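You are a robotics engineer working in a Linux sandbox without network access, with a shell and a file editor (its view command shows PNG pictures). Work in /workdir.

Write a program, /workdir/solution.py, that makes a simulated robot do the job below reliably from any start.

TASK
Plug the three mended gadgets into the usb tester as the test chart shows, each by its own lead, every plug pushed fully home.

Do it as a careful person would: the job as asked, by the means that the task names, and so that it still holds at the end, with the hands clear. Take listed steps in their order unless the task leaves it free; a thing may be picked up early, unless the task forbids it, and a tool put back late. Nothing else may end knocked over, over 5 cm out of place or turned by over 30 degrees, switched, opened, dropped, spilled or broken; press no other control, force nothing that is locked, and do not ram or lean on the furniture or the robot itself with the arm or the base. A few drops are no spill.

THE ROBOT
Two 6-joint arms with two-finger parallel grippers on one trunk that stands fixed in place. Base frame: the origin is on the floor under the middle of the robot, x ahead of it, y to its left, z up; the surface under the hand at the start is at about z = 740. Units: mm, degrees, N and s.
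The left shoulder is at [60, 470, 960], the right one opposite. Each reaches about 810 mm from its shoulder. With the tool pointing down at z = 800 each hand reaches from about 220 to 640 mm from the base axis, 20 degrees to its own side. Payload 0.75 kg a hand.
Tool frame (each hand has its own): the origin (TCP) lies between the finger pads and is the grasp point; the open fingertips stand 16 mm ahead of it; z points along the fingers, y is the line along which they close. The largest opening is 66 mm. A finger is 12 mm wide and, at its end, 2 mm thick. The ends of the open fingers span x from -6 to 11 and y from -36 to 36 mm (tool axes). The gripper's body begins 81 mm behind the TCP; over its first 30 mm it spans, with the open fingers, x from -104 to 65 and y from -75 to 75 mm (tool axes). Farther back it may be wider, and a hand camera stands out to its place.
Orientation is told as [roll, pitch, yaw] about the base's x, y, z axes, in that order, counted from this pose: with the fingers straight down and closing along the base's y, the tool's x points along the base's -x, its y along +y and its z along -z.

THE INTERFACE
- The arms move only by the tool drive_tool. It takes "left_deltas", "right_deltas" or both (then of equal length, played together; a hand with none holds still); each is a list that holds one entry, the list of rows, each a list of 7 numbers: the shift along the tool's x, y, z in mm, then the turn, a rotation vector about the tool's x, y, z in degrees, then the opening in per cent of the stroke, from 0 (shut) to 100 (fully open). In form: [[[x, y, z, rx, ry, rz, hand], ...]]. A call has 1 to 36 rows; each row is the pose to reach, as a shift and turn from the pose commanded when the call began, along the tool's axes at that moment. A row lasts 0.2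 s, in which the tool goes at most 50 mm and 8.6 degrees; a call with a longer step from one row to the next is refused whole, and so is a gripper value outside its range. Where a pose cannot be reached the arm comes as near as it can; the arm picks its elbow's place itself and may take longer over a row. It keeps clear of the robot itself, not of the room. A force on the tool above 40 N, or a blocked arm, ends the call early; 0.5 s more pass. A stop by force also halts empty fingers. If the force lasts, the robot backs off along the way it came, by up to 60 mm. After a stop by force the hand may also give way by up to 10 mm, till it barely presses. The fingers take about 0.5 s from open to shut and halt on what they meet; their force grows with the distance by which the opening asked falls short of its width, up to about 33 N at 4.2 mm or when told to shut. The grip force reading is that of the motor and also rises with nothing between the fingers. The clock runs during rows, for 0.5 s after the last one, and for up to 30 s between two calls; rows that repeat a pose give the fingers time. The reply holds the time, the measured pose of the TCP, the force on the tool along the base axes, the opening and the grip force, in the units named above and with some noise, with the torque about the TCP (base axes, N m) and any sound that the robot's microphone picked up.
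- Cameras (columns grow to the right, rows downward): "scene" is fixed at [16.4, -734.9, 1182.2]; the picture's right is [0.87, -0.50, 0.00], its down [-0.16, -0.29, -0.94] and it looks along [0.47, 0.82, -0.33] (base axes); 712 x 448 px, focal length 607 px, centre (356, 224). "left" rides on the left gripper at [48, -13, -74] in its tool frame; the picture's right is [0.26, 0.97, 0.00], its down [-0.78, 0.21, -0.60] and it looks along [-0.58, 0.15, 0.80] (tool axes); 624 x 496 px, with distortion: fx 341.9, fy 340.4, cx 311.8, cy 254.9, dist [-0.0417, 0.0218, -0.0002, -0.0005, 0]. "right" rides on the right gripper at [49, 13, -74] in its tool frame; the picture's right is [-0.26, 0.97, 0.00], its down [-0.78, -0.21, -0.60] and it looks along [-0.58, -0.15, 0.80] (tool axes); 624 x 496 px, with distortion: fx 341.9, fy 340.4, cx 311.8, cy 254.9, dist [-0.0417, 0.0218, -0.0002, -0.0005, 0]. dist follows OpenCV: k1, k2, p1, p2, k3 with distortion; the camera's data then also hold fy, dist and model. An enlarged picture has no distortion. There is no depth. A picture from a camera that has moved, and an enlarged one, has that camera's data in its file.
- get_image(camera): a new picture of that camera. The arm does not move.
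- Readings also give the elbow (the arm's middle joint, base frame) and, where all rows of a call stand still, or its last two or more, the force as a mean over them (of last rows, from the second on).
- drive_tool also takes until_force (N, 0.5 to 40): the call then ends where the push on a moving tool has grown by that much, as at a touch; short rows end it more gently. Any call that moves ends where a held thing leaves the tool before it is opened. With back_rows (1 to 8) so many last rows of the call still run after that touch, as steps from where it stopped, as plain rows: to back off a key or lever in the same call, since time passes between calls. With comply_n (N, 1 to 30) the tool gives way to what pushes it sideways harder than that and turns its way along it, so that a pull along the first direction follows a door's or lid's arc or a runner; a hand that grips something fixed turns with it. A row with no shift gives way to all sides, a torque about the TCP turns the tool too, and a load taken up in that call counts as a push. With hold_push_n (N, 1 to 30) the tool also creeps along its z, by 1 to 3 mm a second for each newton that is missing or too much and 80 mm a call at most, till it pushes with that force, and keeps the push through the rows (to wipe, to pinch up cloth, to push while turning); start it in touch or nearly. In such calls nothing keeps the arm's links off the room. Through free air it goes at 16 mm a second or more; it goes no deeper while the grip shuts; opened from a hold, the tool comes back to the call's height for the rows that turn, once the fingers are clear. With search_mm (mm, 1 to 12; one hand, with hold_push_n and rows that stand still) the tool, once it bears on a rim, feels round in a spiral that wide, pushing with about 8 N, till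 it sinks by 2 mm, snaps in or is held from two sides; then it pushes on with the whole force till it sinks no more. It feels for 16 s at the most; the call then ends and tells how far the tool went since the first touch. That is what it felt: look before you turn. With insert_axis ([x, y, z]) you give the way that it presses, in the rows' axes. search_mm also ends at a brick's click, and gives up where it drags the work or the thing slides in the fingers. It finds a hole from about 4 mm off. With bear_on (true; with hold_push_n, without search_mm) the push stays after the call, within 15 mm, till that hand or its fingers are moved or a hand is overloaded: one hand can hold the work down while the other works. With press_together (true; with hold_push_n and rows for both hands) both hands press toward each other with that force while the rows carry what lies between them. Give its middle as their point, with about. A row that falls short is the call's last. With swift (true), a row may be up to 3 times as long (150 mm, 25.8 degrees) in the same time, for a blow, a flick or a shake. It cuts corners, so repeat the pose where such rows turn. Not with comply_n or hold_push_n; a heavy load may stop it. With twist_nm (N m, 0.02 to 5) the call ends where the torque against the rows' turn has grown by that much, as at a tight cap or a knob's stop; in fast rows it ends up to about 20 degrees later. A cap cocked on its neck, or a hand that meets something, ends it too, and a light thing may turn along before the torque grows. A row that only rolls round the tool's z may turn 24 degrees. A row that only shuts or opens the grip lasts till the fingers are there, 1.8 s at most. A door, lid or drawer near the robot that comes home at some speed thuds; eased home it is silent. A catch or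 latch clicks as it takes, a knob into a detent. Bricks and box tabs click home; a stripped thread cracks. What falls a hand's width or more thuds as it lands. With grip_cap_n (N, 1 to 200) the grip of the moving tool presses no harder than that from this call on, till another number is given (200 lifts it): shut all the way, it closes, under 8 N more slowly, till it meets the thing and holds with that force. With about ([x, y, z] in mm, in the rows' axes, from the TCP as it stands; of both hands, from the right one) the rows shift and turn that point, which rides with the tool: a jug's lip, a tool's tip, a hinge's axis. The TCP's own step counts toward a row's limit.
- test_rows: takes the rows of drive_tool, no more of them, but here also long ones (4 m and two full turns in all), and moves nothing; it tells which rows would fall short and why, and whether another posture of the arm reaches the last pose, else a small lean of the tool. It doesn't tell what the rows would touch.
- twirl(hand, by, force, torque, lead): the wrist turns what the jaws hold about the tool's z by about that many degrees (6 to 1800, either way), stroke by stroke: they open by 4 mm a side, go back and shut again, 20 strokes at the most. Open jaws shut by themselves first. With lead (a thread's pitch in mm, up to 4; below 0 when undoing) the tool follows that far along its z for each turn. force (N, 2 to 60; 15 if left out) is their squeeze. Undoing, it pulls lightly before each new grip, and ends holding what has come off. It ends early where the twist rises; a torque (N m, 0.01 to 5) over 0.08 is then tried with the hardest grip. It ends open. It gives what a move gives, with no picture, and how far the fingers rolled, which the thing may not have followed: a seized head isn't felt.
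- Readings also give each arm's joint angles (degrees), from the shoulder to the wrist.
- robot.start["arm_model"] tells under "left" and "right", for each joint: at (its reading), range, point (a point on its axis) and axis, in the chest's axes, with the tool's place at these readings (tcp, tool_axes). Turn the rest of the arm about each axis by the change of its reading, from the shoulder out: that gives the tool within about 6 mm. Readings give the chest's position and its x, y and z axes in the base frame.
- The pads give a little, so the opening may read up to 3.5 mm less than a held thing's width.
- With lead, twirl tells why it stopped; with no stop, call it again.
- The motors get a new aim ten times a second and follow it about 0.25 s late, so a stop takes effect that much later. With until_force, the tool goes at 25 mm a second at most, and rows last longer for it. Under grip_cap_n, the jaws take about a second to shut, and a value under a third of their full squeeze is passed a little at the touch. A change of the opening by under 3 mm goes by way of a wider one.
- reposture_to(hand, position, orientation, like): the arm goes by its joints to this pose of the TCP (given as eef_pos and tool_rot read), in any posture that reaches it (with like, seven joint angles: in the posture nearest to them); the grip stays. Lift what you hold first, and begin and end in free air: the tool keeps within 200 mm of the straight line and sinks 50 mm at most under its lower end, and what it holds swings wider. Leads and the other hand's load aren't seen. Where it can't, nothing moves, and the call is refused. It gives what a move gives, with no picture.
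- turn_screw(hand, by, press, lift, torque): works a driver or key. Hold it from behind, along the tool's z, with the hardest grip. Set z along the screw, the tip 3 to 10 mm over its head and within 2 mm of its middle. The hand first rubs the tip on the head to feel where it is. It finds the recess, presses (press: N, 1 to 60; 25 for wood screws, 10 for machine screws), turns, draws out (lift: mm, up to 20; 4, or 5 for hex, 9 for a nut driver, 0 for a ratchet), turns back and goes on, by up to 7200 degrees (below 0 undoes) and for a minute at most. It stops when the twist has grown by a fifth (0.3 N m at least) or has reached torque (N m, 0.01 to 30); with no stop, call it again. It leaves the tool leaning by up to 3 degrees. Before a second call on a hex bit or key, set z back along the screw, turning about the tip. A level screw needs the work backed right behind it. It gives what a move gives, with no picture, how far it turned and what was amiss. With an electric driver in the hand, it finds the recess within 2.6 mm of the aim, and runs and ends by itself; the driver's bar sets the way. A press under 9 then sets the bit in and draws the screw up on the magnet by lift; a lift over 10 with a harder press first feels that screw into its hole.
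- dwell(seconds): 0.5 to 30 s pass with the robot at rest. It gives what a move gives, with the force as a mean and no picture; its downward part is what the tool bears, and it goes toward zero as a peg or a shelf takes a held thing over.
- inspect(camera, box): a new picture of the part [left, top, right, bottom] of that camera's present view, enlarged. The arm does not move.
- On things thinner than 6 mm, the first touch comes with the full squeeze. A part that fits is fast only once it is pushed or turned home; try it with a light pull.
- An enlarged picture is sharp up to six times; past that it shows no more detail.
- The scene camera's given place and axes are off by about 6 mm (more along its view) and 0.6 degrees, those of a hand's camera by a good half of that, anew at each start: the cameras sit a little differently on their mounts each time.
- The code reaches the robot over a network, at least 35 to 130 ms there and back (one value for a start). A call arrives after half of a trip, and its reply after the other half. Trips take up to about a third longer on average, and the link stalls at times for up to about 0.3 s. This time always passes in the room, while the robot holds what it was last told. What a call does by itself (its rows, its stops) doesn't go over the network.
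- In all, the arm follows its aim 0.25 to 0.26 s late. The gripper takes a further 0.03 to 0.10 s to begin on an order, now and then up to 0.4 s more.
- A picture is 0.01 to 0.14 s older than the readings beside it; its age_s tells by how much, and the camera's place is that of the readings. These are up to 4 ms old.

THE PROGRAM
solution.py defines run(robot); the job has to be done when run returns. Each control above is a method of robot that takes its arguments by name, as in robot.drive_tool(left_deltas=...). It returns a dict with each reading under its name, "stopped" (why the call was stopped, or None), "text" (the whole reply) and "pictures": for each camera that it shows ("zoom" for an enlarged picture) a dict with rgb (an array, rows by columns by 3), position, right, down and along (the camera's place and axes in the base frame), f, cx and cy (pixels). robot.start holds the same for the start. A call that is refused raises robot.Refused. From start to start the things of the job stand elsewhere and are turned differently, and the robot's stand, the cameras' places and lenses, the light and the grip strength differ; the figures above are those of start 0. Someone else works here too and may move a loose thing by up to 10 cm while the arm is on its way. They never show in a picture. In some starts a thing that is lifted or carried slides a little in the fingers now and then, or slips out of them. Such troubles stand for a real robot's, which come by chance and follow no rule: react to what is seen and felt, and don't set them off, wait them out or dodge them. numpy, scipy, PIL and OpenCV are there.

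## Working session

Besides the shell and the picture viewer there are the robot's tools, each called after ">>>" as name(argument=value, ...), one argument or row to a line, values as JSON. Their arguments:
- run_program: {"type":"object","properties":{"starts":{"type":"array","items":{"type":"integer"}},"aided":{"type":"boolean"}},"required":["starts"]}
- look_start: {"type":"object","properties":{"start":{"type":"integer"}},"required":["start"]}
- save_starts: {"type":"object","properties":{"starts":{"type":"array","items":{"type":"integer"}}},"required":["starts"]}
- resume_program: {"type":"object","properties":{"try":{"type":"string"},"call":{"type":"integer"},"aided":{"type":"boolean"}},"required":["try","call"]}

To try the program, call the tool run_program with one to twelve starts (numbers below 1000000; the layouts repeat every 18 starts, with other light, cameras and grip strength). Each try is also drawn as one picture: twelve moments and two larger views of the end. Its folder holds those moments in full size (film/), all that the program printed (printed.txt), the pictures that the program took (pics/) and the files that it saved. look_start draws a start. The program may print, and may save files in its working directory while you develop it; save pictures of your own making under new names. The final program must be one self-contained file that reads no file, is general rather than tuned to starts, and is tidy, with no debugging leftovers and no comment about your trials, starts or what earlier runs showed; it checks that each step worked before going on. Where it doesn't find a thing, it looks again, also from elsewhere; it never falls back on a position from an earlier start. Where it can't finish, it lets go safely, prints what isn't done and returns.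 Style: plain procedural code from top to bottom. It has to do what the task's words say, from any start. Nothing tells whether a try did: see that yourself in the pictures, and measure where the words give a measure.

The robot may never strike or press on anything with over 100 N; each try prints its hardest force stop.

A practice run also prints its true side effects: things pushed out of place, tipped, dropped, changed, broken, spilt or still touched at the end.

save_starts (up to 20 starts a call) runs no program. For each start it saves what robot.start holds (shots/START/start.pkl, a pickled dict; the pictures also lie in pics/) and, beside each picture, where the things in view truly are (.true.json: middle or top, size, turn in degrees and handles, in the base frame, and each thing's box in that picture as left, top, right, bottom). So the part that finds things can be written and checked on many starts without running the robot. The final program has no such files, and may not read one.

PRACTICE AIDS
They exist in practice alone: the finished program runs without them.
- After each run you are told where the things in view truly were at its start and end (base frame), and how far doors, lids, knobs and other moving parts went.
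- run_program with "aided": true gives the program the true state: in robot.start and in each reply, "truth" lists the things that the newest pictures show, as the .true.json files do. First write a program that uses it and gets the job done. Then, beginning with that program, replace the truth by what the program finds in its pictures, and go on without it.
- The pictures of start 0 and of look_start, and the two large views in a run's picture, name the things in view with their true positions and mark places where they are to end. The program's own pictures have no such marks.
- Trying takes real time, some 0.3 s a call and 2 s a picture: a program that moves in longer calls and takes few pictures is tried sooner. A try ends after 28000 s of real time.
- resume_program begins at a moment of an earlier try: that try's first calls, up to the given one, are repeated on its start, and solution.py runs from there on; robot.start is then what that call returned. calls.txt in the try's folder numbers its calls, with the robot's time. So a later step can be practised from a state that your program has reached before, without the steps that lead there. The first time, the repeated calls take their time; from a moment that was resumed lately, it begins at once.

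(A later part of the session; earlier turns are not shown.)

```bash
cd /workdir && ls && cat build.sh && wc -l src/* dev/*.py
```

```text
__pycache__
build.sh
dev
pics
runs
shots
solution.py
src
start0
v
#!/bin/bash
# build.sh            -> clean solution.py (lines tagged #DEV removed)
# build.sh files...   -> dev solution.py with those files appended ; dev/core.py is always the clean one
cd /workdir; cat src/[a-z]_*.py | grep -v '#DEV$' > dev/core.py
if [ $# = 0 ]; then cp dev/core.py solution.py; else cat src/[a-z]_*.py "$@" > solution.py; fi
python3 -m py_compile solution.py
    74 src/a_head.py
   296 src/b_vision.py
   121 src/c_arms.py
   193 src/d_look.py
    84 src/e_plan.py
   232 src/f_job.py
    42 dev/base0.py
    17 dev/col.py
   983 dev/core.py
    38 dev/dbg.py
    18 dev/e1.py
    24 dev/e2.py
    25 dev/e3.py
    58 dev/hook.py
    19 dev/mont.py
    14 dev/t1.py
    38 dev/t10.py
    16 dev/t11.py
    16 dev/t12.py
    24 dev/t13.py
    28 dev/t14.py
    17 dev/t15.py
    35 dev/t16.py
    60 dev/t17.py
    19 dev/t2.py
    16 dev/t3.py
    22 dev/t4.py
    20 dev/t5.py
    19 dev/t6.py
    18 dev/t7.py
    81 dev/t8.py
    15 dev/t9.py
    18 dev/u1.py
     9 dev/u2.py
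     8 dev/u3.py
    13 dev/u4.py
    22 dev/u5.py
     9 dev/u6.py
    14 dev/u7.py
    12 dev/u8.py
   191 dev/vis0.py
    51 dev/x1.py
    21 dev/x2.py
    73 dev/x3.py
  3123 total
```

```bash
cd /workdir && cat src/a_head.py src/b_vision.py
```

```text
"""Plugs the three gadgets into the usb tester.

Lengths are in mm, angles in degrees, poses are 4x4 matrices. The board frame has its origin in the middle of the
work board's top, x toward the devices, y to the left and z up. A plug's frame has x toward its metal tip.
"""
import cv2
import numpy as np
from numpy.linalg import inv, norm
from scipy.spatial.transform import Rotation

RANDOM = np.random.default_rng(0)
TABLE_Z = 740
HANDS = ('left', 'right')
BOARD, WOOD, DARK, LIGHT, BLUE, ORANGE, OTHER = range(7)
OUTLINE, RIDGE, STEP = range(3)

# Devices: middle y, half width, depth, height, corner radius, material. All their fronts lie in one plane.
DEVICES = {'tester': (62.05, 84.8, 80, 69.5, 2.5, DARK), 'night light': (228.2, 35.1, 70, 45.9, 4, WOOD),
           'zapper': (-104.9, 39, 80, 62, 10, LIGHT), 'battery': (-225.9, 37.4, 80, 51.5, 4, BLUE)}
FRONT, SOCKET_Z = 55, 33.45
# Sockets: device, y, kind of plug.
SOCKETS = {'port A': ('tester', 114.3, 'usb'), 'port B': ('tester', 62.05, 'usb'), 'port C': ('tester', 9.8, 'usb'),
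           'night light': ('night light', 228.2, 'small'), 'zapper': ('zapper', -104.9, 'round'),
           'battery': ('battery', -225.9, 'small')}
HOLES = {'usb': (6.48, 2.63), 'small': (4.73, 1.62), 'round': (3.2, 3.2)}
# Plugs: the body's width and height, the metal tip's length, width and height.
PLUGS = {'usb': (16, 11, 9, 12, 4.5), 'small': (13, 10, 6, 8.3, 2.5), 'round': (12, 12, 10, 5.5, 5.5)}
HALF_BODY = 14
OPEN, CARRY_Z, LONGEST_REACH, PLAY = 34, 62, 590, 1.25
COLOURS = {'black': DARK, 'orange': ORANGE, 'white': LIGHT}


# ---------------------------------------------------------------- geometry

def pose(rotation=np.eye(3), position=(0, 0, 0)):
    T = np.eye(4)
    T[:3, :3], T[:3, 3] = rotation, position
    return T


def shift(x=0, y=0, z=0):
    return pose(position=(x, y, z))


def turn(roll=0, pitch=0, yaw=0):
    return pose(Rotation.from_euler('xyz', [roll, pitch, yaw], degrees=True).as_matrix())


def twist(d):
    return pose(Rotation.from_rotvec(d[3:], degrees=True).as_matrix(), d[:3])


def untwist(T):
    return np.r_[T[:3, 3], Rotation.from_matrix(T[:3, :3]).as_rotvec(degrees=True)]


def difference(A, B):
    """The shift and the turn that lead from B to A, along the axes that both are given in."""
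    return np.r_[A[:3, 3] - B[:3, 3], untwist(A @ inv(B))[3:]]


def apply(T, points):
    return np.asarray(points, float) @ T[:3, :3].T + T[:3, 3]


def unit(a):
    return a / np.maximum(norm(a, axis=-1, keepdims=True), 1e-9)


def heading(T):
    return np.degrees(np.arctan2(T[1, 0], T[0, 0]))


DOWN = turn(pitch=180)


# ---------------------------------------------------------------- pictures

def make_view(picture):
    """A picture without distortion, with its camera's pose as read and maps of what its pixels may show."""
    rgb, f = picture['rgb'], picture['f']
    centre = np.array([picture['cx'], picture['cy']]) - 0.5
    if 'dist' in picture:
        lens, plain = (np.array([[f, 0, centre[0]], [0, fy, centre[1]], [0, 0, 1]]) for fy in (picture['fy'], f))
        maps = cv2.initUndistortRectifyMap(lens, np.array(picture['dist'], float), None, plain, rgb.shape[1::-1],
                                           cv2.CV_32FC1)
        rgb = cv2.remap(rgb, *maps, cv2.INTER_CUBIC, borderMode=cv2.BORDER_REPLICATE)
    rgb = rgb.astype(np.float32)
    axes = Rotation.from_matrix(np.c_[picture['right'], picture['down'], picture['along']]).as_matrix()
    return {'rgb': rgb, 'f': f, 'centre': centre, 'camera': pose(axes, picture['position']),
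            'log': cv2.GaussianBlur(np.log(rgb + 12), (0, 0), 0.7), 'materials': materials(rgb),
            'free': np.ones(rgb.shape[:2], np.float32)}


def project(view, points):
    return view['centre'] + view['f'] * points[..., :2] / np.maximum(points[..., 2:], 1)


def rays(view, pixels):
    return np.c_[(pixels - view['centre']) / view['f'], np.ones(len(pixels))]


def sample(image, pixels, border=cv2.BORDER_CONSTANT):
    shape = pixels.shape[:-1]
    grid = pixels.astype(np.float32).reshape(-1, shape[-1], 2)
    return cv2.remap(image, grid, None, cv2.INTER_LINEAR, borderMode=border).reshape(shape + image.shape[2:])


def ramp(x, low, high):
    return np.clip((x - low) / (high - low), 0, 1)


def materials(rgb):
    """How well each pixel fits each material. The brown board sets the colour balance and the brightness."""
    soft = cv2.GaussianBlur(rgb, (0, 0), 1)
    log = np.log(soft + 4)
    red, yellow, light = log[..., 0] - log[..., 1], log[..., 1] - log[..., 2], soft.mean(2) / 90
    brown = (red > 0.25) & (red < 0.62) & (yellow > 0) & (yellow < 0.35) & (light > 0.35)
    if brown.sum() > 500:
        red, yellow = red - np.median(red[brown]) + 0.43, yellow - np.median(yellow[brown]) + 0.16
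        light = light / np.median(light[brown])

    def near(red0, yellow0, red_spread, yellow_spread):
        return np.exp(-((red - red0) / red_spread) ** 4 - ((yellow - yellow0) / yellow_spread) ** 4)

    lit = ramp(light, 0.35, 0.5)
    board = near(0.43, 0.15, 0.17, 0.17) * lit
    dark = ramp(light, 0.95, 0.7) * ramp(abs(red), 0.35, 0.25) * ramp(yellow, 0.35, 0.25)
    return np.dstack([board, near(0.24, 0.52, 0.2, 0.25) * lit, dark, near(0, 0.03, 0.17, 0.2) * ramp(light, 0.9, 1.2),
                      ramp(red, -0.2, -0.35), ramp(red, 0.3, 0.42) * ramp(yellow, 0.32, 0.44) * lit,
                      (1 - board) / 2]).astype(np.float32)


# ---------------------------------------------------------------- models
# An edge is a table with a row for each point on it: the point, the step to the next one, two normals, a radius, the
# kind and the material. An OUTLINE is a rounded corner between the faces with those normals and shows where it is
# the silhouette. A RIDGE is a thin light line and a STEP a rise in brightness along the second normal, both in a
# face with the first normal.

def line(start, end, normal, second, kind, material, radius=0, pitch=1.0):
    start, span = np.array(start, float), np.subtract(end, start)
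    count = max(2, int(norm(span) / pitch))
    part = (np.arange(count) + 0.5) / count
    return np.c_[start + np.outer(part, span), np.tile(np.r_[span / count, normal, second], (count, 1)),
                 np.interp(part, [0, 1], np.broadcast_to(radius, 2)), np.tile([kind, material], (count, 1))]


def block(low, high, radius, material, axes=(0, 1, 2), pitch=1.0):
    """The outlines of a rounded block that run along the given axes."""
    core, axis, edges = np.array([np.add(low, radius), np.subtract(high, radius)]), np.eye(3), []
    for k in axes:
        i, j = (k + 1) % 3, (k + 2) % 3
        for a, b in np.ndindex(2, 2):
            corner = core[a, i] * axis[i] + core[b, j] * axis[j]
            edges.append(line(corner + core[0, k] * axis[k], corner + core[1, k] * axis[k], (2 * a - 1) * axis[i],
                              (2 * b - 1) * axis[j], OUTLINE, material, radius, pitch))
    return np.vstack(edges)


def rod(start, end, radius, material):
    """The outlines of a round part along the x axis."""
    return np.vstack([line((start, 0, 0), (end, 0, 0), (0, y, 0), (0, 0, z), OUTLINE, material, radius, 0.3)
                      for y in (-1, 1) for z in (-1, 1)])


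def hole_edges(kind):
    """The rim of a socket, in the frame of a plug whose tip touches it."""
    width, height = HOLES[kind]
    if kind == 'round':
        outward = [np.array([0, np.cos(a), np.sin(a)]) for a in np.arange(16) * np.pi / 8]
        sides = [(n * width, np.cross(n, [0.5, 0, 0]), n) for n in outward]
    else:
        sides = [((0, 0, s * height), (0, width - 0.7, 0), (0, 0, s)) for s in (-1, 1)]
        sides += [((0, s * width, 0), (0, 0, height - 0.7), (0, s, 0)) for s in (-1, 1)]
    return np.vstack([line(np.subtract(middle, half), np.add(middle, half), (-1, 0, 0), n, STEP, DARK, pitch=0.3)
                      for middle, half, n in sides])


def placed(edges, T):
    edges = edges.copy()
    edges[:, :12] = (edges[:, :12].reshape(-1, 4, 3) @ T[:3, :3].T).reshape(-1, 12)
    edges[:, :3] += T[:3, 3]
    return edges


def board_model():
    """The board with its grid, its cleats and its devices: edges and solid blocks."""
    up, blocks = (0, 0, 1), []
    edges = [line((x, -277, 0), (x, 277, 0), up, (1, 0, 0), RIDGE, BOARD, 0.3) for x in np.arange(-3, 4) * 49.6 - 5.9]
    edges += [line((-167, y, 0), (167, y, 0), up, (0, 1, 0), RIDGE, BOARD, 0.3) for y in np.arange(-5, 6) * 49.6 + 5]
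    for start, end, (x, y) in (((-167.5, -277, 0), (-167.5, 277, 0), (-0.02, 0)),
                               ((-167.5, 277, 0), (167.5, 277, 0), (0, 0.02)),
                               ((-167.5, -277, 0), (167.5, -277, 0), (0, -0.02))):
        edges.append(line(start, end, (x, y, 1), (x, y, -1), OUTLINE, BOARD))
    for y, half, depth, height, radius, material in DEVICES.values():
        middle = FRONT + depth / 2
        blocks += [((FRONT, y - half, -radius), (FRONT + depth, y + half, height), radius, material),
                   ((FRONT - 8.6, y - 22.1, 0), (FRONT - 1.25, y + 22.1, 12), 1, WOOD),
                   ((middle - 22, y - half - 8.6, 0), (middle + 22, y - half - 1.25, 12), 1, WOOD),
                   ((middle - 22, y + half + 1.25, 0), (middle + 22, y + half + 8.6, 12), 1, WOOD)]
    edges += [block(*b, axes=(2,) if b[3] == LIGHT else (0, 1, 2)) for b in blocks]
    edges += [placed(hole_edges(kind), shift(FRONT, y, SOCKET_Z)) for _, y, kind in SOCKETS.values()]
    blocks += [((-167.5, -277, -12), (167.5, 277, 0), 0, BOARD), ((55, -145, 90), (135, -65, 105), 0, LIGHT),
               ((66, 204, 50), (114, 252, 105), 0, LIGHT)]
    low, high, _, material = (np.array(column) for column in zip(*blocks))
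    return {'edges': np.vstack(edges), 'low': low + 0.5, 'high': high - 0.5, 'material': material}


def plug_model(colour, kind):
    width, height, length, tip_width, tip_height = PLUGS[kind]
    body = np.array([HALF_BODY, width / 2, height / 2])
    tip = np.array([HALF_BODY + length, tip_width / 2, tip_height / 2])
    edges = [block(-body, body, 1.8, COLOURS[colour], pitch=0.3), rod(-23, -15, (2.8, 3.6), COLOURS[colour])]
    return {'edges': np.vstack(edges), 'low': np.array([0.7 - body]), 'high': np.array([body - 0.7])}


def finger_model(hand, gap):
    """The edges of the two fingertips in the tool frame."""
    edges = []
    corners = ([(12.2, 12.5, -10), (7.1, 0.2, 16.4), (-3.3, -0.1, 16.4), (-8.2, 0.9, -10)],
               [(12.3, 11.4, -10), (6.9, 0.3, 16.2), (-3.4, 0.2, 16.2), (-8.2, -0.1, -10)])
    for side, finger in zip((-1, 1) if hand == 'left' else (1, -1), corners):
        outer, near, far, inner = (np.array(finger) + [0, gap / 2, 0]) * [1, side, 1]
        edges += [line(near + (outer - near) * 0.08, outer, (1, 0, -1), (0.3, side, 0.6), STEP, DARK),
                  line(near + (far - near) * 0.2, near + (far - near) * 0.8, (0, -side, 0), (0, 0, 1), STEP, DARK, 0, 0.6),
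                  line(far + (inner - far) * 0.08, inner, (0, -side, 0), (-1, 0, 0), STEP, DARK)]
    return {'edges': np.vstack(edges)}


def finger_mask(view, mount, gap, grow):
    """1 where the fingers don't hide the view."""
    free = np.ones(view['rgb'].shape[:2], np.uint8)
    parts = ([(7, 0, 16), (-3.4, 0, 16), (7, 1, 16), (-3.4, 1, 16), (18, 0, -42), (18, 24, -42), (-17, 0, -55),
              (-17, 20, -55)],
             [(18, 0, -42), (18, 22, -42), (29, 0, -54), (29, 22, -54), (26, 0, -64), (26, 22, -64), (-17, 0, -55),
              (-17, 22, -55)])
    for side in (-1, 1):
        for part in parts:
            pixels = project(view, apply(inv(mount), (np.array(part) + [0, gap / 2, 0]) * [1, side, 1]))
            cv2.fillConvexPoly(free, cv2.convexHull(np.rint(pixels).astype(np.int32)), 0)
    return cv2.erode(free, np.ones((2 * grow + 1, 2 * grow + 1), np.uint8)).astype(np.float32)


WORK = board_model()


# ---------------------------------------------------------------- fitting a model to a picture

def cast(model, eye, directions):
    """How far each ray goes till it meets a block, and that block's number."""
    directions = np.where(abs(directions) < 1e-9, 1e-9, directions)[:, None]
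    a, b = (model['low'] - eye) / directions, (model['high'] - eye) / directions
    near, far = np.minimum(a, b).max(2), np.maximum(a, b).min(2)
    distance = np.where((near < far) & (near > 0), near, np.inf)
    return distance.min(1), distance.argmin(1)


def search(score, spread, count, rounds):
    """The offset with the best score, by drawing offsets again and again round the best ones so far."""
    mean, shape = np.zeros(len(spread)), np.diag(spread)
    for k in range(rounds):
        offsets = mean + RANDOM.standard_normal((count * (4 if k == 0 else 1), len(spread))) @ shape.T
        offsets[0] = mean
        best = offsets[np.argsort(-score(offsets))[:count // 10]]
        step, mean = best.mean(0) - mean, best.mean(0)
        shape = np.linalg.cholesky(1.2 * np.cov(best.T) + np.diag(0.03 * spread) ** 2 + 0.3 * np.outer(step, step))
    return mean


def moved(offsets, points):
    rotations = Rotation.from_rotvec(offsets[:, 3:], degrees=True).as_matrix()
    return points @ rotations.transpose(0, 2, 1) + offsets[:, None, :3]


def visible_edges(view, model, X, spacing):
    """Edge points in view, about spacing pixels apart: the points, their pixels, outward normals there, their rows."""
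    edges, eye = model['edges'], inv(X)[:3, 3]
    points, step, first, second = (edges[:, k:k + 3] for k in (0, 3, 6, 9))
    outline = edges[:, 13] == OUTLINE
    outward = unit(np.cross(step, points - eye))
    outward *= np.where((outward * (second + first * outline[:, None])).sum(1) < 0, -1, 1)[:, None]
    shown = np.where(outline, np.minimum((outward * first).sum(1), (outward * second).sum(1)) >= 0,
                     (unit(eye - points) * first).sum(1) > 0.1)
    points = points + outward * (edges[:, 12] * outline)[:, None]
    pixels = project(view, apply(X, points))
    shown &= (apply(X, points)[:, 2] > 20) & (pixels > 3).all(1) & (pixels + 4 < view['free'].shape[::-1]).all(1)
    rows = np.flatnonzero(shown)
    along = project(view, apply(X, points[rows] + step[rows])) - pixels[rows]
    keep = np.diff(np.cumsum(np.minimum(norm(along, axis=1), spacing)) // spacing, prepend=0) > 0
    if 'low' in model:
        sight = points[rows[keep]] - eye
        keep[keep] = cast(model, eye, unit(sight))[0] > norm(sight, axis=1) - 0.5
    rows, normals = rows[keep], unit(along[keep])[:, ::-1] * [1, -1]
    ahead = project(view, apply(X, points[rows] + outward[rows])) - pixels[rows]
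    return points[rows], pixels[rows], normals * np.sign((ahead * normals).sum(1))[:, None], edges[rows]


def saturate(x, half):
    return np.maximum(x, 0) ** 2 / (np.maximum(x, 0) ** 2 + half ** 2)


def edge_candidates(view, model, X, reach, spacing):
    """For each edge point in view the four places within reach along its normal that look most like it."""
    points, pixels, normals, edges = visible_edges(view, model, X, spacing)
    if len(points) < 6:
        return None
    kind, material, row, pad = edges[:, 13:14], edges[:, 14:15].astype(int), np.arange(len(points))[:, None], 8
    steps = np.arange(-reach - pad, reach + pad + 1)
    path = pixels[:, None] + steps[:, None] * normals[:, None]
    aside = (normals[:, ::-1] * [1, -1] * np.where(kind == RIDGE, 0.3, 0.12) * spacing)[:, None]
    colour = sum(sample(view['log'], path + k * aside, cv2.BORDER_REPLICATE) for k in range(-2, 3)) / 5
    fits = sample(view['materials'], path)[row, np.arange(len(steps)), material]
    free, light = sample(view['free'], path) > 0.99, colour.mean(2)

    def at(profile, offset):
        return profile[row, np.arange(pad, len(steps) - pad) + offset]

    slope = at(colour, 1) - at(colour, -1)
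    side = np.clip(np.rint(edges[:, 12] * view['f'] / apply(X, points)[:, 2] + 1.8), 2, pad).astype(int)[:, None]
    strength = np.select([kind == OUTLINE, kind == RIDGE],
                         [norm(slope, axis=2), at(light, 0) - (at(light, -side) + at(light, side)) / 2], slope.mean(2))
    ridge = at(light, 0) - np.maximum(at(light, -side), at(light, side))
    on_board = np.minimum(at(fits, -side), at(fits, side)) * np.minimum(at(fits, -pad), at(fits, pad))
    worth = np.select([kind == OUTLINE, kind == RIDGE],
                      [saturate(strength, 0.12) * (0.15 + 0.85 * at(fits, -3)) * (1 - 0.6 * at(fits, 3)),
                       saturate(ridge, 0.008) * (1 - saturate(ridge, 0.15)) * on_board], saturate(strength, 0.1))
    free = at(free, -3) & at(free, 3)
    before, peak, after = strength[:, :-2], strength[:, 1:-1], strength[:, 2:]
    worth = (worth * free)[:, 1:-1] * ((peak > before) & (peak >= after))
    offsets = steps[pad + 1:-pad - 1] + 0.5 * (before - after) / np.minimum(before - 2 * peak + after, -1e-9)
    best = np.argsort(-worth, axis=1)[:, :4]
    worth, offsets = worth[row, best], np.where(worth[row, best] > 0, offsets[row, best], 0)
    use = free[:, reach] | (worth[:, 0] > 0.1)
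    return (points[use], pixels[use], normals[use], offsets[use], worth[use]) if use.sum() >= 6 else None


def fit(view, model, guess, spread, pivot=None, reaches=(30, 8, 4), spacing=8, noise=1.5):
    """Moves a model (its pose in the camera's frame) till its edges lie on the picture's.

    It shifts along and turns about the pivot's axes, by about spread at most. Gives the pose, the share of the edge
    points that were found, their number and the uncertainty that is left.
    """
    spread, pivot = np.array(spread, float), guess if pivot is None else pivot
    result = {'pose': guess, 'share': 0, 'count': 0, 'doubt': spread}
    for reach in reaches:
        X = result['pose']
        found = edge_candidates(view, model, X, reach, spacing)
        if found is None:
            break
        points, pixels, normals, offsets, worth = found
        nudged = apply(pivot, moved(np.eye(6) * 0.01, apply(inv(pivot) @ X, points)))
        slopes = ((project(view, nudged) - pixels) * normals).sum(2).T / 0.01
        so_far, step, width = untwist(inv(pivot) @ X @ inv(guess) @ pivot), np.zeros(6), max(1, reach / 8)

        def score(steps):
            miss = ((steps @ slopes.T)[..., None] - offsets).astype(np.float32) / width
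            return (worth / (1 + miss * miss)).max(2).sum(1) - noise * (((steps + so_far) / spread) ** 2).sum(1) / 2

        if reach > 10:
            step = search(score, spread, 200, 8)
        for tolerance in np.geomspace(width, 0.7, 8):
            miss = offsets - (slopes @ step)[:, None]
            weight = worth * np.exp(-0.5 * (miss / tolerance) ** 2)
            weight /= (weight.sum(1, keepdims=True) + 0.25) * noise ** 2
            certainty = slopes.T @ (slopes * weight.sum(1)[:, None]) + np.diag(spread ** -2)
            step = step + np.linalg.solve(certainty, slopes.T @ (weight * miss).sum(1) - (step + so_far) / spread ** 2)
        hits = (worth * (abs(offsets - (slopes @ step)[:, None]) < 1.3)).max(1)
        result = {'pose': pivot @ twist(step) @ inv(pivot) @ X, 'share': hits.mean(), 'count': hits.sum(),
                  'doubt': np.sqrt(np.diag(inv(certainty))), 'points': points, 'hits': hits}
    return result
```

```bash
cd /workdir && cat src/c_arms.py src/d_look.py
```

```text
# ---------------------------------------------------------------- arms

JOINTS, WRIST = [0, 1, 3, 4, 5, 6], 200
# How far a joint stays behind its command: the middle and the half width of its friction.
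SAG, FRICTION = np.array([0, -0.5, 0.35, 0, 0, 0]), np.array([0.2, 0.8, 0.5, 0.2, 0.1, 0.25])
ARMS, WORLD = {}, {}


class Trouble(Exception):
    """A step didn't work."""


def forward(hand, angles):
    """The tool's pose at these joint angles, and how it changes with each of them."""
    arm, T, axes = ARMS[hand], np.eye(4), []
    for point, axis, angle in zip(arm['points'], arm['axes'], angles - arm['zero']):
        axes.append((apply(T, point), T[:3, :3] @ axis))
        rotation = Rotation.from_rotvec(axis * angle, degrees=True).as_matrix()
        T = T @ pose(rotation, point - rotation @ point)
    T = T @ arm['tool']
    return T, np.array([np.r_[np.radians(np.cross(axis, T[:3, 3] - point)), axis] for point, axis in axes]).T


def inverse(hand, goal, angles, steps=40, damping=0.02):
    """The joint angles for a pose, from those given on. They come as near as the joints' ranges allow."""
    weight = np.array([1, 1, 1, 4, 4, 4])
    for _ in range(steps):
        T, slopes = forward(hand, angles)
        slopes = slopes * weight[:, None]
        step = np.linalg.solve(slopes.T @ slopes + damping * np.eye(6), slopes.T @ (difference(goal, T) * weight))
        before, angles = angles, np.clip(angles + step / max(1, abs(step).max() / 20), *ARMS[hand]['range'])
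        if abs(angles - before).max() < 0.002:
            break
    return angles


def read_pose(reading, hand):
    return pose(position=reading[hand + '_eef_pos']) @ turn(*reading[hand + '_tool_rot']) @ DOWN


def take_reading(reading):
    for hand, arm in ARMS.items():
        arm['angles'] = inverse(hand, read_pose(reading, hand), np.array(reading[hand + '_joint angles'])[JOINTS])
        arm['gap'] = reading[hand + '_finger_gap']


def set_up_arms(start):
    chest = pose(np.array(start['chest axes']).T, start['chest position'])
    for hand in HANDS:
        model = start['arm_model'][hand]
        tool = pose(Rotation.from_matrix(np.array(model['tool_axes']).T).as_matrix(), model['tcp'])
        mount = inv(read_pose(start, hand)) @ make_view(start['pictures'][hand])['camera']
        ARMS[hand] = {'points': apply(chest, model['point'])[JOINTS], 'zero': np.array(model['at'])[JOINTS],
                      'axes': unit(np.array(model['axis'])[JOINTS] @ chest[:3, :3].T), 'tool': chest @ tool,
                      'range': np.array(model['range'])[JOINTS].T, 'command': read_pose(start, hand), 'opening': 66,
                      'offset': np.zeros(6), 'seen': False, 'calibrated': False,
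                      'mount': mount, 'given mount': mount}
    take_reading(start)


def where(hand):
    """The tool's pose in the board frame: the readings, corrected by what the hand's camera last saw."""
    return inv(WORLD['board']) @ forward(hand, ARMS[hand]['angles'] + ARMS[hand]['offset'])[0]


def angles_for(hand, goal, near):
    """What the joints have to read for the tool to be at this pose in the board frame."""
    arm = ARMS[hand]
    return inverse(hand, WORLD['board'] @ goal, near + arm['offset']) - arm['offset']


def wrist_distance(hand, goal):
    return norm(apply(WORLD['board'] @ goal, [0, 0, -WRIST]) - ARMS[hand]['points'][1])


def drive(robot, hand, commands, opening=None, speed=35, rest=0):
    """Commands the tool through these poses (base frame) in straight lines. Gives the last reading."""
    arm, path = ARMS[hand], [ARMS[hand]['command']]
    arm['opening'] = arm['opening'] if opening is None else opening
    for goal in commands:
        begin = path[-1]
        way = untwist(inv(begin) @ goal)
        count = int(max(norm(way[:3]) / speed, norm(way[3:]) / min(8, speed / 3))) + 1
        path += [begin @ twist(way * (k + 1) / count) for k in range(count)]
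    path = path[1:] + [path[-1]] * rest
    for first in range(0, len(path), 36):
        part = path[first:first + 36]
        rows = [untwist(inv(arm['command']) @ T).tolist() + [min(100.0, arm['opening'] / 0.66)] for T in part]
        reading = robot.drive_tool(**{hand + '_deltas': [rows]})
        take_reading(reading)
        arm['command'] = read_pose(reading, hand) if reading['stopped'] else part[-1]
        if reading['stopped']:
            raise Trouble(f"the {hand} arm was {reading['stopped']}")
    return reading


def move(robot, hand, goals, opening=None, speed=35, rest=0):
    """Moves the tool through these poses (board frame), commanding each joint beyond its goal by its friction."""
    arm, commands = ARMS[hand], []
    angles = arm['angles']
    for goal in goals:
        before, angles = angles, angles_for(hand, goal, angles)
        ahead = SAG + FRICTION * np.clip((angles - before) / 0.2, -1, 1)
        commands += [forward(hand, before + ahead)[0], forward(hand, angles + ahead)[0]]
    reading = drive(robot, hand, commands, opening, speed, rest)
    miss = difference(where(hand), goals[-1])
    if norm(miss[:3]) > 15 or norm(miss[3:]) > 5:
        note('MISS', hand, miss)  #DEV
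        arm['command'] = forward(hand, arm['angles'] + ahead)[0]
    return reading


def grip(robot, hand, opening):
    return drive(robot, hand, [], opening, rest=4)


def relax(robot, hand):
    """Takes the load off an arm that presses on something."""
    drive(robot, hand, [forward(hand, ARMS[hand]['angles'] + SAG)[0]], speed=6, rest=1)


# ---------------------------------------------------------------- finding the board

def on_plane(view, camera, pixels, height):
    """Where these pixels' rays meet a level plane, for a camera with this pose."""
    directions = rays(view, pixels) @ camera[:3, :3].T
    return camera[:3, 3] + directions * (height - camera[2, 3]) / np.minimum(directions[:, 2:], -1e-3)


def match_colours(view, X, spread, pivot):
    """Moves the board (its pose in the camera's frame) in the pivot's axes till its parts lie on their colours."""
    size, camera = np.array(view['free'].shape[::-1]), inv(X)
    pixels = RANDOM.uniform(-80, size + 80, (4000, 2))
    directions = rays(view, pixels) @ camera[:3, :3].T
    distance, hit = cast(WORK, camera[:3, 3], directions)
    solid = np.isfinite(distance)
    points, material = on_plane(view, camera, pixels, -12), np.where(solid, WORK['material'][hit], OTHER)
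    points[solid] = camera[:3, 3] + directions[solid] * distance[solid, None]
    near = solid | ((abs(points[:, 0] + 55) < 175) & (abs(points[:, 1]) < 340))
    points, material = apply(inv(pivot) @ X, points[near]), material[near]
    weight = (np.bincount(material, minlength=7)[material] + 30.0) ** -0.5
    maps = view['materials'] - 0.4
    maps[..., OTHER] = 2 * view['materials'][..., OTHER] - 0.4
    maps = np.pad(cv2.GaussianBlur(maps * view['free'][..., None], (0, 0), 4), ((1, 1), (1, 1), (0, 0)))

    def score(offsets):
        spots = np.clip(np.rint(project(view, apply(pivot, moved(offsets, points)))).astype(int) + 1, 0, size + 1)
        return maps[spots[..., 1], spots[..., 0], material] @ weight / weight.sum() \
            - 0.002 * ((offsets / spread) ** 2).sum(1)

    return pivot @ twist(search(score, np.array(spread, float), 200, 9)) @ inv(pivot) @ X


def board_in_scene(view):
    """The board's pose in the base frame as the scene camera shows it, or None."""
    pixels = np.argwhere(view['materials'][..., BOARD] > 0.7)[:, ::-1]
    points = on_plane(view, view['camera'], pixels, TABLE_Z + 12)
    points = points[(abs(points[:, 0] - 450) < 350) & (abs(points[:, 1]) < 600)]
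    if len(points) < 500:
        return None
    guess, best = inv(view['camera']) @ pose(position=np.median(points, 0) + [60, 0, 0]), {'count': -1}
    for attempt in range(4):
        X = match_colours(view, guess, [50, 70, 3, 0.3, 0.3, 4 + 4 * attempt], guess)
        X = match_colours(view, X, [15, 15, 3, 0.3, 0.3, 2], X)
        found = fit(view, WORK, X, [10, 10, 5, 0.6, 0.6, 1.5], reaches=(16, 8, 4), spacing=5)
        best = max(best, found, key=lambda f: f['count'])
        if best['share'] > 0.3:
            break
    view['fit'] = best
    T = view['camera'] @ best['pose']
    return pose(position=[*T[:2, 3], TABLE_Z + 12]) @ turn(yaw=heading(T)) if best['share'] > 0.15 else None


def hand_view(hand, picture):
    arm, view = ARMS[hand], make_view(picture)
    view['free'] = finger_mask(view, arm['mount'], arm['gap'], 6 if arm['calibrated'] else 14)
    arm['angles'] = inverse(hand, view['camera'] @ inv(arm['given mount']), arm['angles'])
    return view


def locate_hand(hand, view, doubt=1):
    """Fits the board to a hand camera's view and corrects that arm's readings by it. Tells whether it fitted."""
    arm = ARMS[hand]
    guess, wrist = inv(where(hand) @ arm['mount']), inv(arm['mount']) @ shift(z=-WRIST)
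    spread, best = np.array([2, 2, 2, 0.8, 0.8, 0.8]), {'count': -1, 'share': 0}
    if arm['seen']:
        best = fit(view, WORK, guess, spread * 1.5, wrist, (32, 12, 4))
    for attempt in range(5):
        if best['share'] > 0.42 and (attempt > 1 or arm['seen']):
            break
        X = guess if attempt % 2 else match_colours(view, guess, spread * [6, 6, 4, 3, 3, 3] * doubt, wrist)
        best = max(best, fit(view, WORK, X, spread * 3, wrist, (60, 24, 8, 4)), key=lambda f: f['count'])
    view['fit'] = best
    if best['share'] < 0.28:
        return False
    view['board'] = best['pose']
    true = WORLD['board'] @ inv(best['pose']) @ inv(arm['mount'])
    arm['offset'] = inverse(hand, true, arm['angles'] + arm['offset'], steps=4, damping=1) - arm['angles']
    arm['seen'] = True
    return True


def look(robot, hand):
    """A view from the hand's camera with the board's pose in it."""
    for doubt in (1, 3):
        view = hand_view(hand, robot.get_image(camera=hand)['pictures'][hand])
        if locate_hand(hand, view, doubt):
            note('  look', hand, round(view['fit']['share'], 2), round(view['fit']['count']), ARMS[hand]['offset'])  #DEV
            return view
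    raise Trouble(f"the {hand} camera doesn't make out the board")


def calibrate_mount(hand, view):
    """Finds where the camera sits on the hand from the open fingertips, if they stand out clearly."""
    arm, whole = ARMS[hand], dict(view, free=np.ones_like(view['free']))
    found = max((fit(whole, finger_model(hand, arm['gap']), inv(arm['given mount']), [3, 3, 3, 0.02, 0.02, 0.02],
                     reaches=(40, 12, 4), spacing=3) for _ in range(3)), key=lambda f: f['count'])
    view['fingers'] = found
    if found['share'] > 0.72:
        arm['mount'], arm['calibrated'] = inv(found['pose']), True
        locate_hand(hand, view)


# ---------------------------------------------------------------- finding the plugs

def colour_map(view, colour):
    """How well each pixel fits a lead's colour; 0 on the fingers and on the devices."""
    clear = view['free'].copy()
    for low, high, material in zip(WORK['low'], WORK['high'], WORK['material']):
        corners = apply(view['board'], [np.where(k, high + 1.5, low - 1.5) for k in np.ndindex(2, 2, 2)])
        if material not in (BOARD, WOOD) and corners[:, 2].min() > 5:
            cv2.fillConvexPoly(clear, cv2.convexHull(np.rint(project(view, corners)).astype(np.int32)), 0)
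    return view['materials'][..., COLOURS[colour]] * clear


def shape_scores(view, colours, kind, poses):
    """For plugs with these poses (board frame): how well the colour fills body and lead and ends beside them."""
    width, height, tip = PLUGS[kind][:3]
    y, z = width / 2, height / 2 - 1
    body = [(a, b, c) for a in (-12, -4, 4, 12) for b in (1.5 - y, 0, y - 1.5) for c in (-z, z)]
    lead = [(a, 0, -1) for a in (-17, -21, -25, -29, -33)]
    side = [(-19, 6.5), (-10, y + 1.7), (-3, y + 1.7), (3, y + 1.7), (10, y + 1.7), (16.5, y - 0.5), (tip + 18, 2)]
    beside = [(a, s * b, c) for c in (-z, z) for s in (-1, 1) for a, b in side]
    points = np.array(body + lead + beside) @ poses[:, :3, :3].transpose(0, 2, 1) + poses[:, None, :3, 3]
    inside, behind, outside = np.split(sample(colours, project(view, apply(view['board'], points))),
                                       [len(body), len(body) + len(lead)], axis=1)
    outside = outside.reshape(len(poses), 2, 2, len(side)).min(1).mean(2).max(1)
    return 0.75 * inside.mean(1) + 0.25 * behind.mean(1) - 0.75 * outside


def best_plug(view, colour, colours, kind, poses):
    """Of plugs with these poses the one that the view shows best, fitted to its edges: a score and the pose."""
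    scores = shape_scores(view, colours, kind, poses)
    if scores.max() < 0.3:
        return 0, None
    found = fit(view, plug_model(colour, kind), view['board'] @ poses[scores.argmax()], [3, 2, 0.3, 0.7, 0.7, 6],
                reaches=(14, 4), spacing=3)
    P = inv(view['board']) @ found['pose']
    return (shape_scores(view, colours, kind, P[None])[0] + found['share']) / 2, P


def lying(kind, x, y, yaw):
    return shift(x, y, PLUGS[kind][1] / 2) @ turn(yaw=yaw)


def around(P, distances, angles):
    return np.array([P @ shift(x, y) for x in distances for y in distances])[:, None] @ [turn(yaw=a) for a in angles]


def plugs_in_view(view, colour, kinds):
    """The plugs of this colour that lie in the view: for each a score, its kind and its pose, the best first."""
    colours = colour_map(view, colour)
    x, y = np.mgrid[-175:52, -280:281]
    ground = apply(view['board'], np.dstack([x, y, np.full(x.shape, 5.5)]))
    mask = (sample(colours, project(view, ground)) > 0.45) & (ground[..., 2] > 20) & (norm(ground, axis=2) < 420)
    mask = cv2.morphologyEx(mask.astype(np.uint8), cv2.MORPH_CLOSE, np.ones((3, 3)))
    thickness = cv2.GaussianBlur(cv2.distanceTransform(np.pad(mask, 1), cv2.DIST_L2, 5)[1:-1, 1:-1], (0, 0), 1.5)
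    if colour == 'white':
        thickness[(x < -163) | (abs(y) > 272)] = 0
    found = []
    for _ in range(8):
        spot = np.unravel_index(thickness.argmax(), thickness.shape)
        if thickness[spot] < 3:
            break
        choices = []
        for kind in kinds:
            poses = around(lying(kind, x[spot], y[spot], 0), range(-6, 7, 3), range(0, 360, 10)).reshape(-1, 4, 4)
            choices.append((*best_plug(view, colour, colours, kind, poses), kind))
        score, P, kind = max(choices, key=lambda choice: choice[0])
        thickness[np.hypot(x - x[spot], y - y[spot]) < 16] = 0
        if score > 0.45:
            found.append((score, kind, P))
            thickness[np.hypot(x - apply(P, [-8, 0, 0])[0], y - apply(P, [-8, 0, 0])[1]) < 22] = 0
    return sorted(found, key=lambda plug: -plug[0])


def held_plug(view, hand, colour, kind, held):
    """Fits the plug between the fingers, beginning with its last known pose in the tool frame."""
    camera = inv(ARMS[hand]['mount'])
    found = max((fit(view, plug_model(colour, kind), camera @ held, spread, reaches=reaches, spacing=3)
                 for spread, reaches in (([1, 0.3, 1, 0.5, 2, 0.5], (8, 4)), ([4, 0.3, 3, 0.5, 8, 0.5], (30, 8, 4)))),
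                key=lambda f: f['count'])
    view['held'] = found
    return inv(camera) @ found['pose'], found['share']


def socket_in_view(view, socket, mouth):
    """The pose of a socket's mouth (board frame). Its device has some play between the cleats."""
    hole = {'edges': hole_edges(SOCKETS[socket][2])}
    found = fit(view, hole, view['board'] @ mouth, [1.2, 1.5, 0.15, 0.1, 0.1, 0.1], reaches=(12, 4), spacing=1.5)
    view['hole'] = found
    return inv(view['board']) @ found['pose'] if found['share'] > 0.35 else mouth
```

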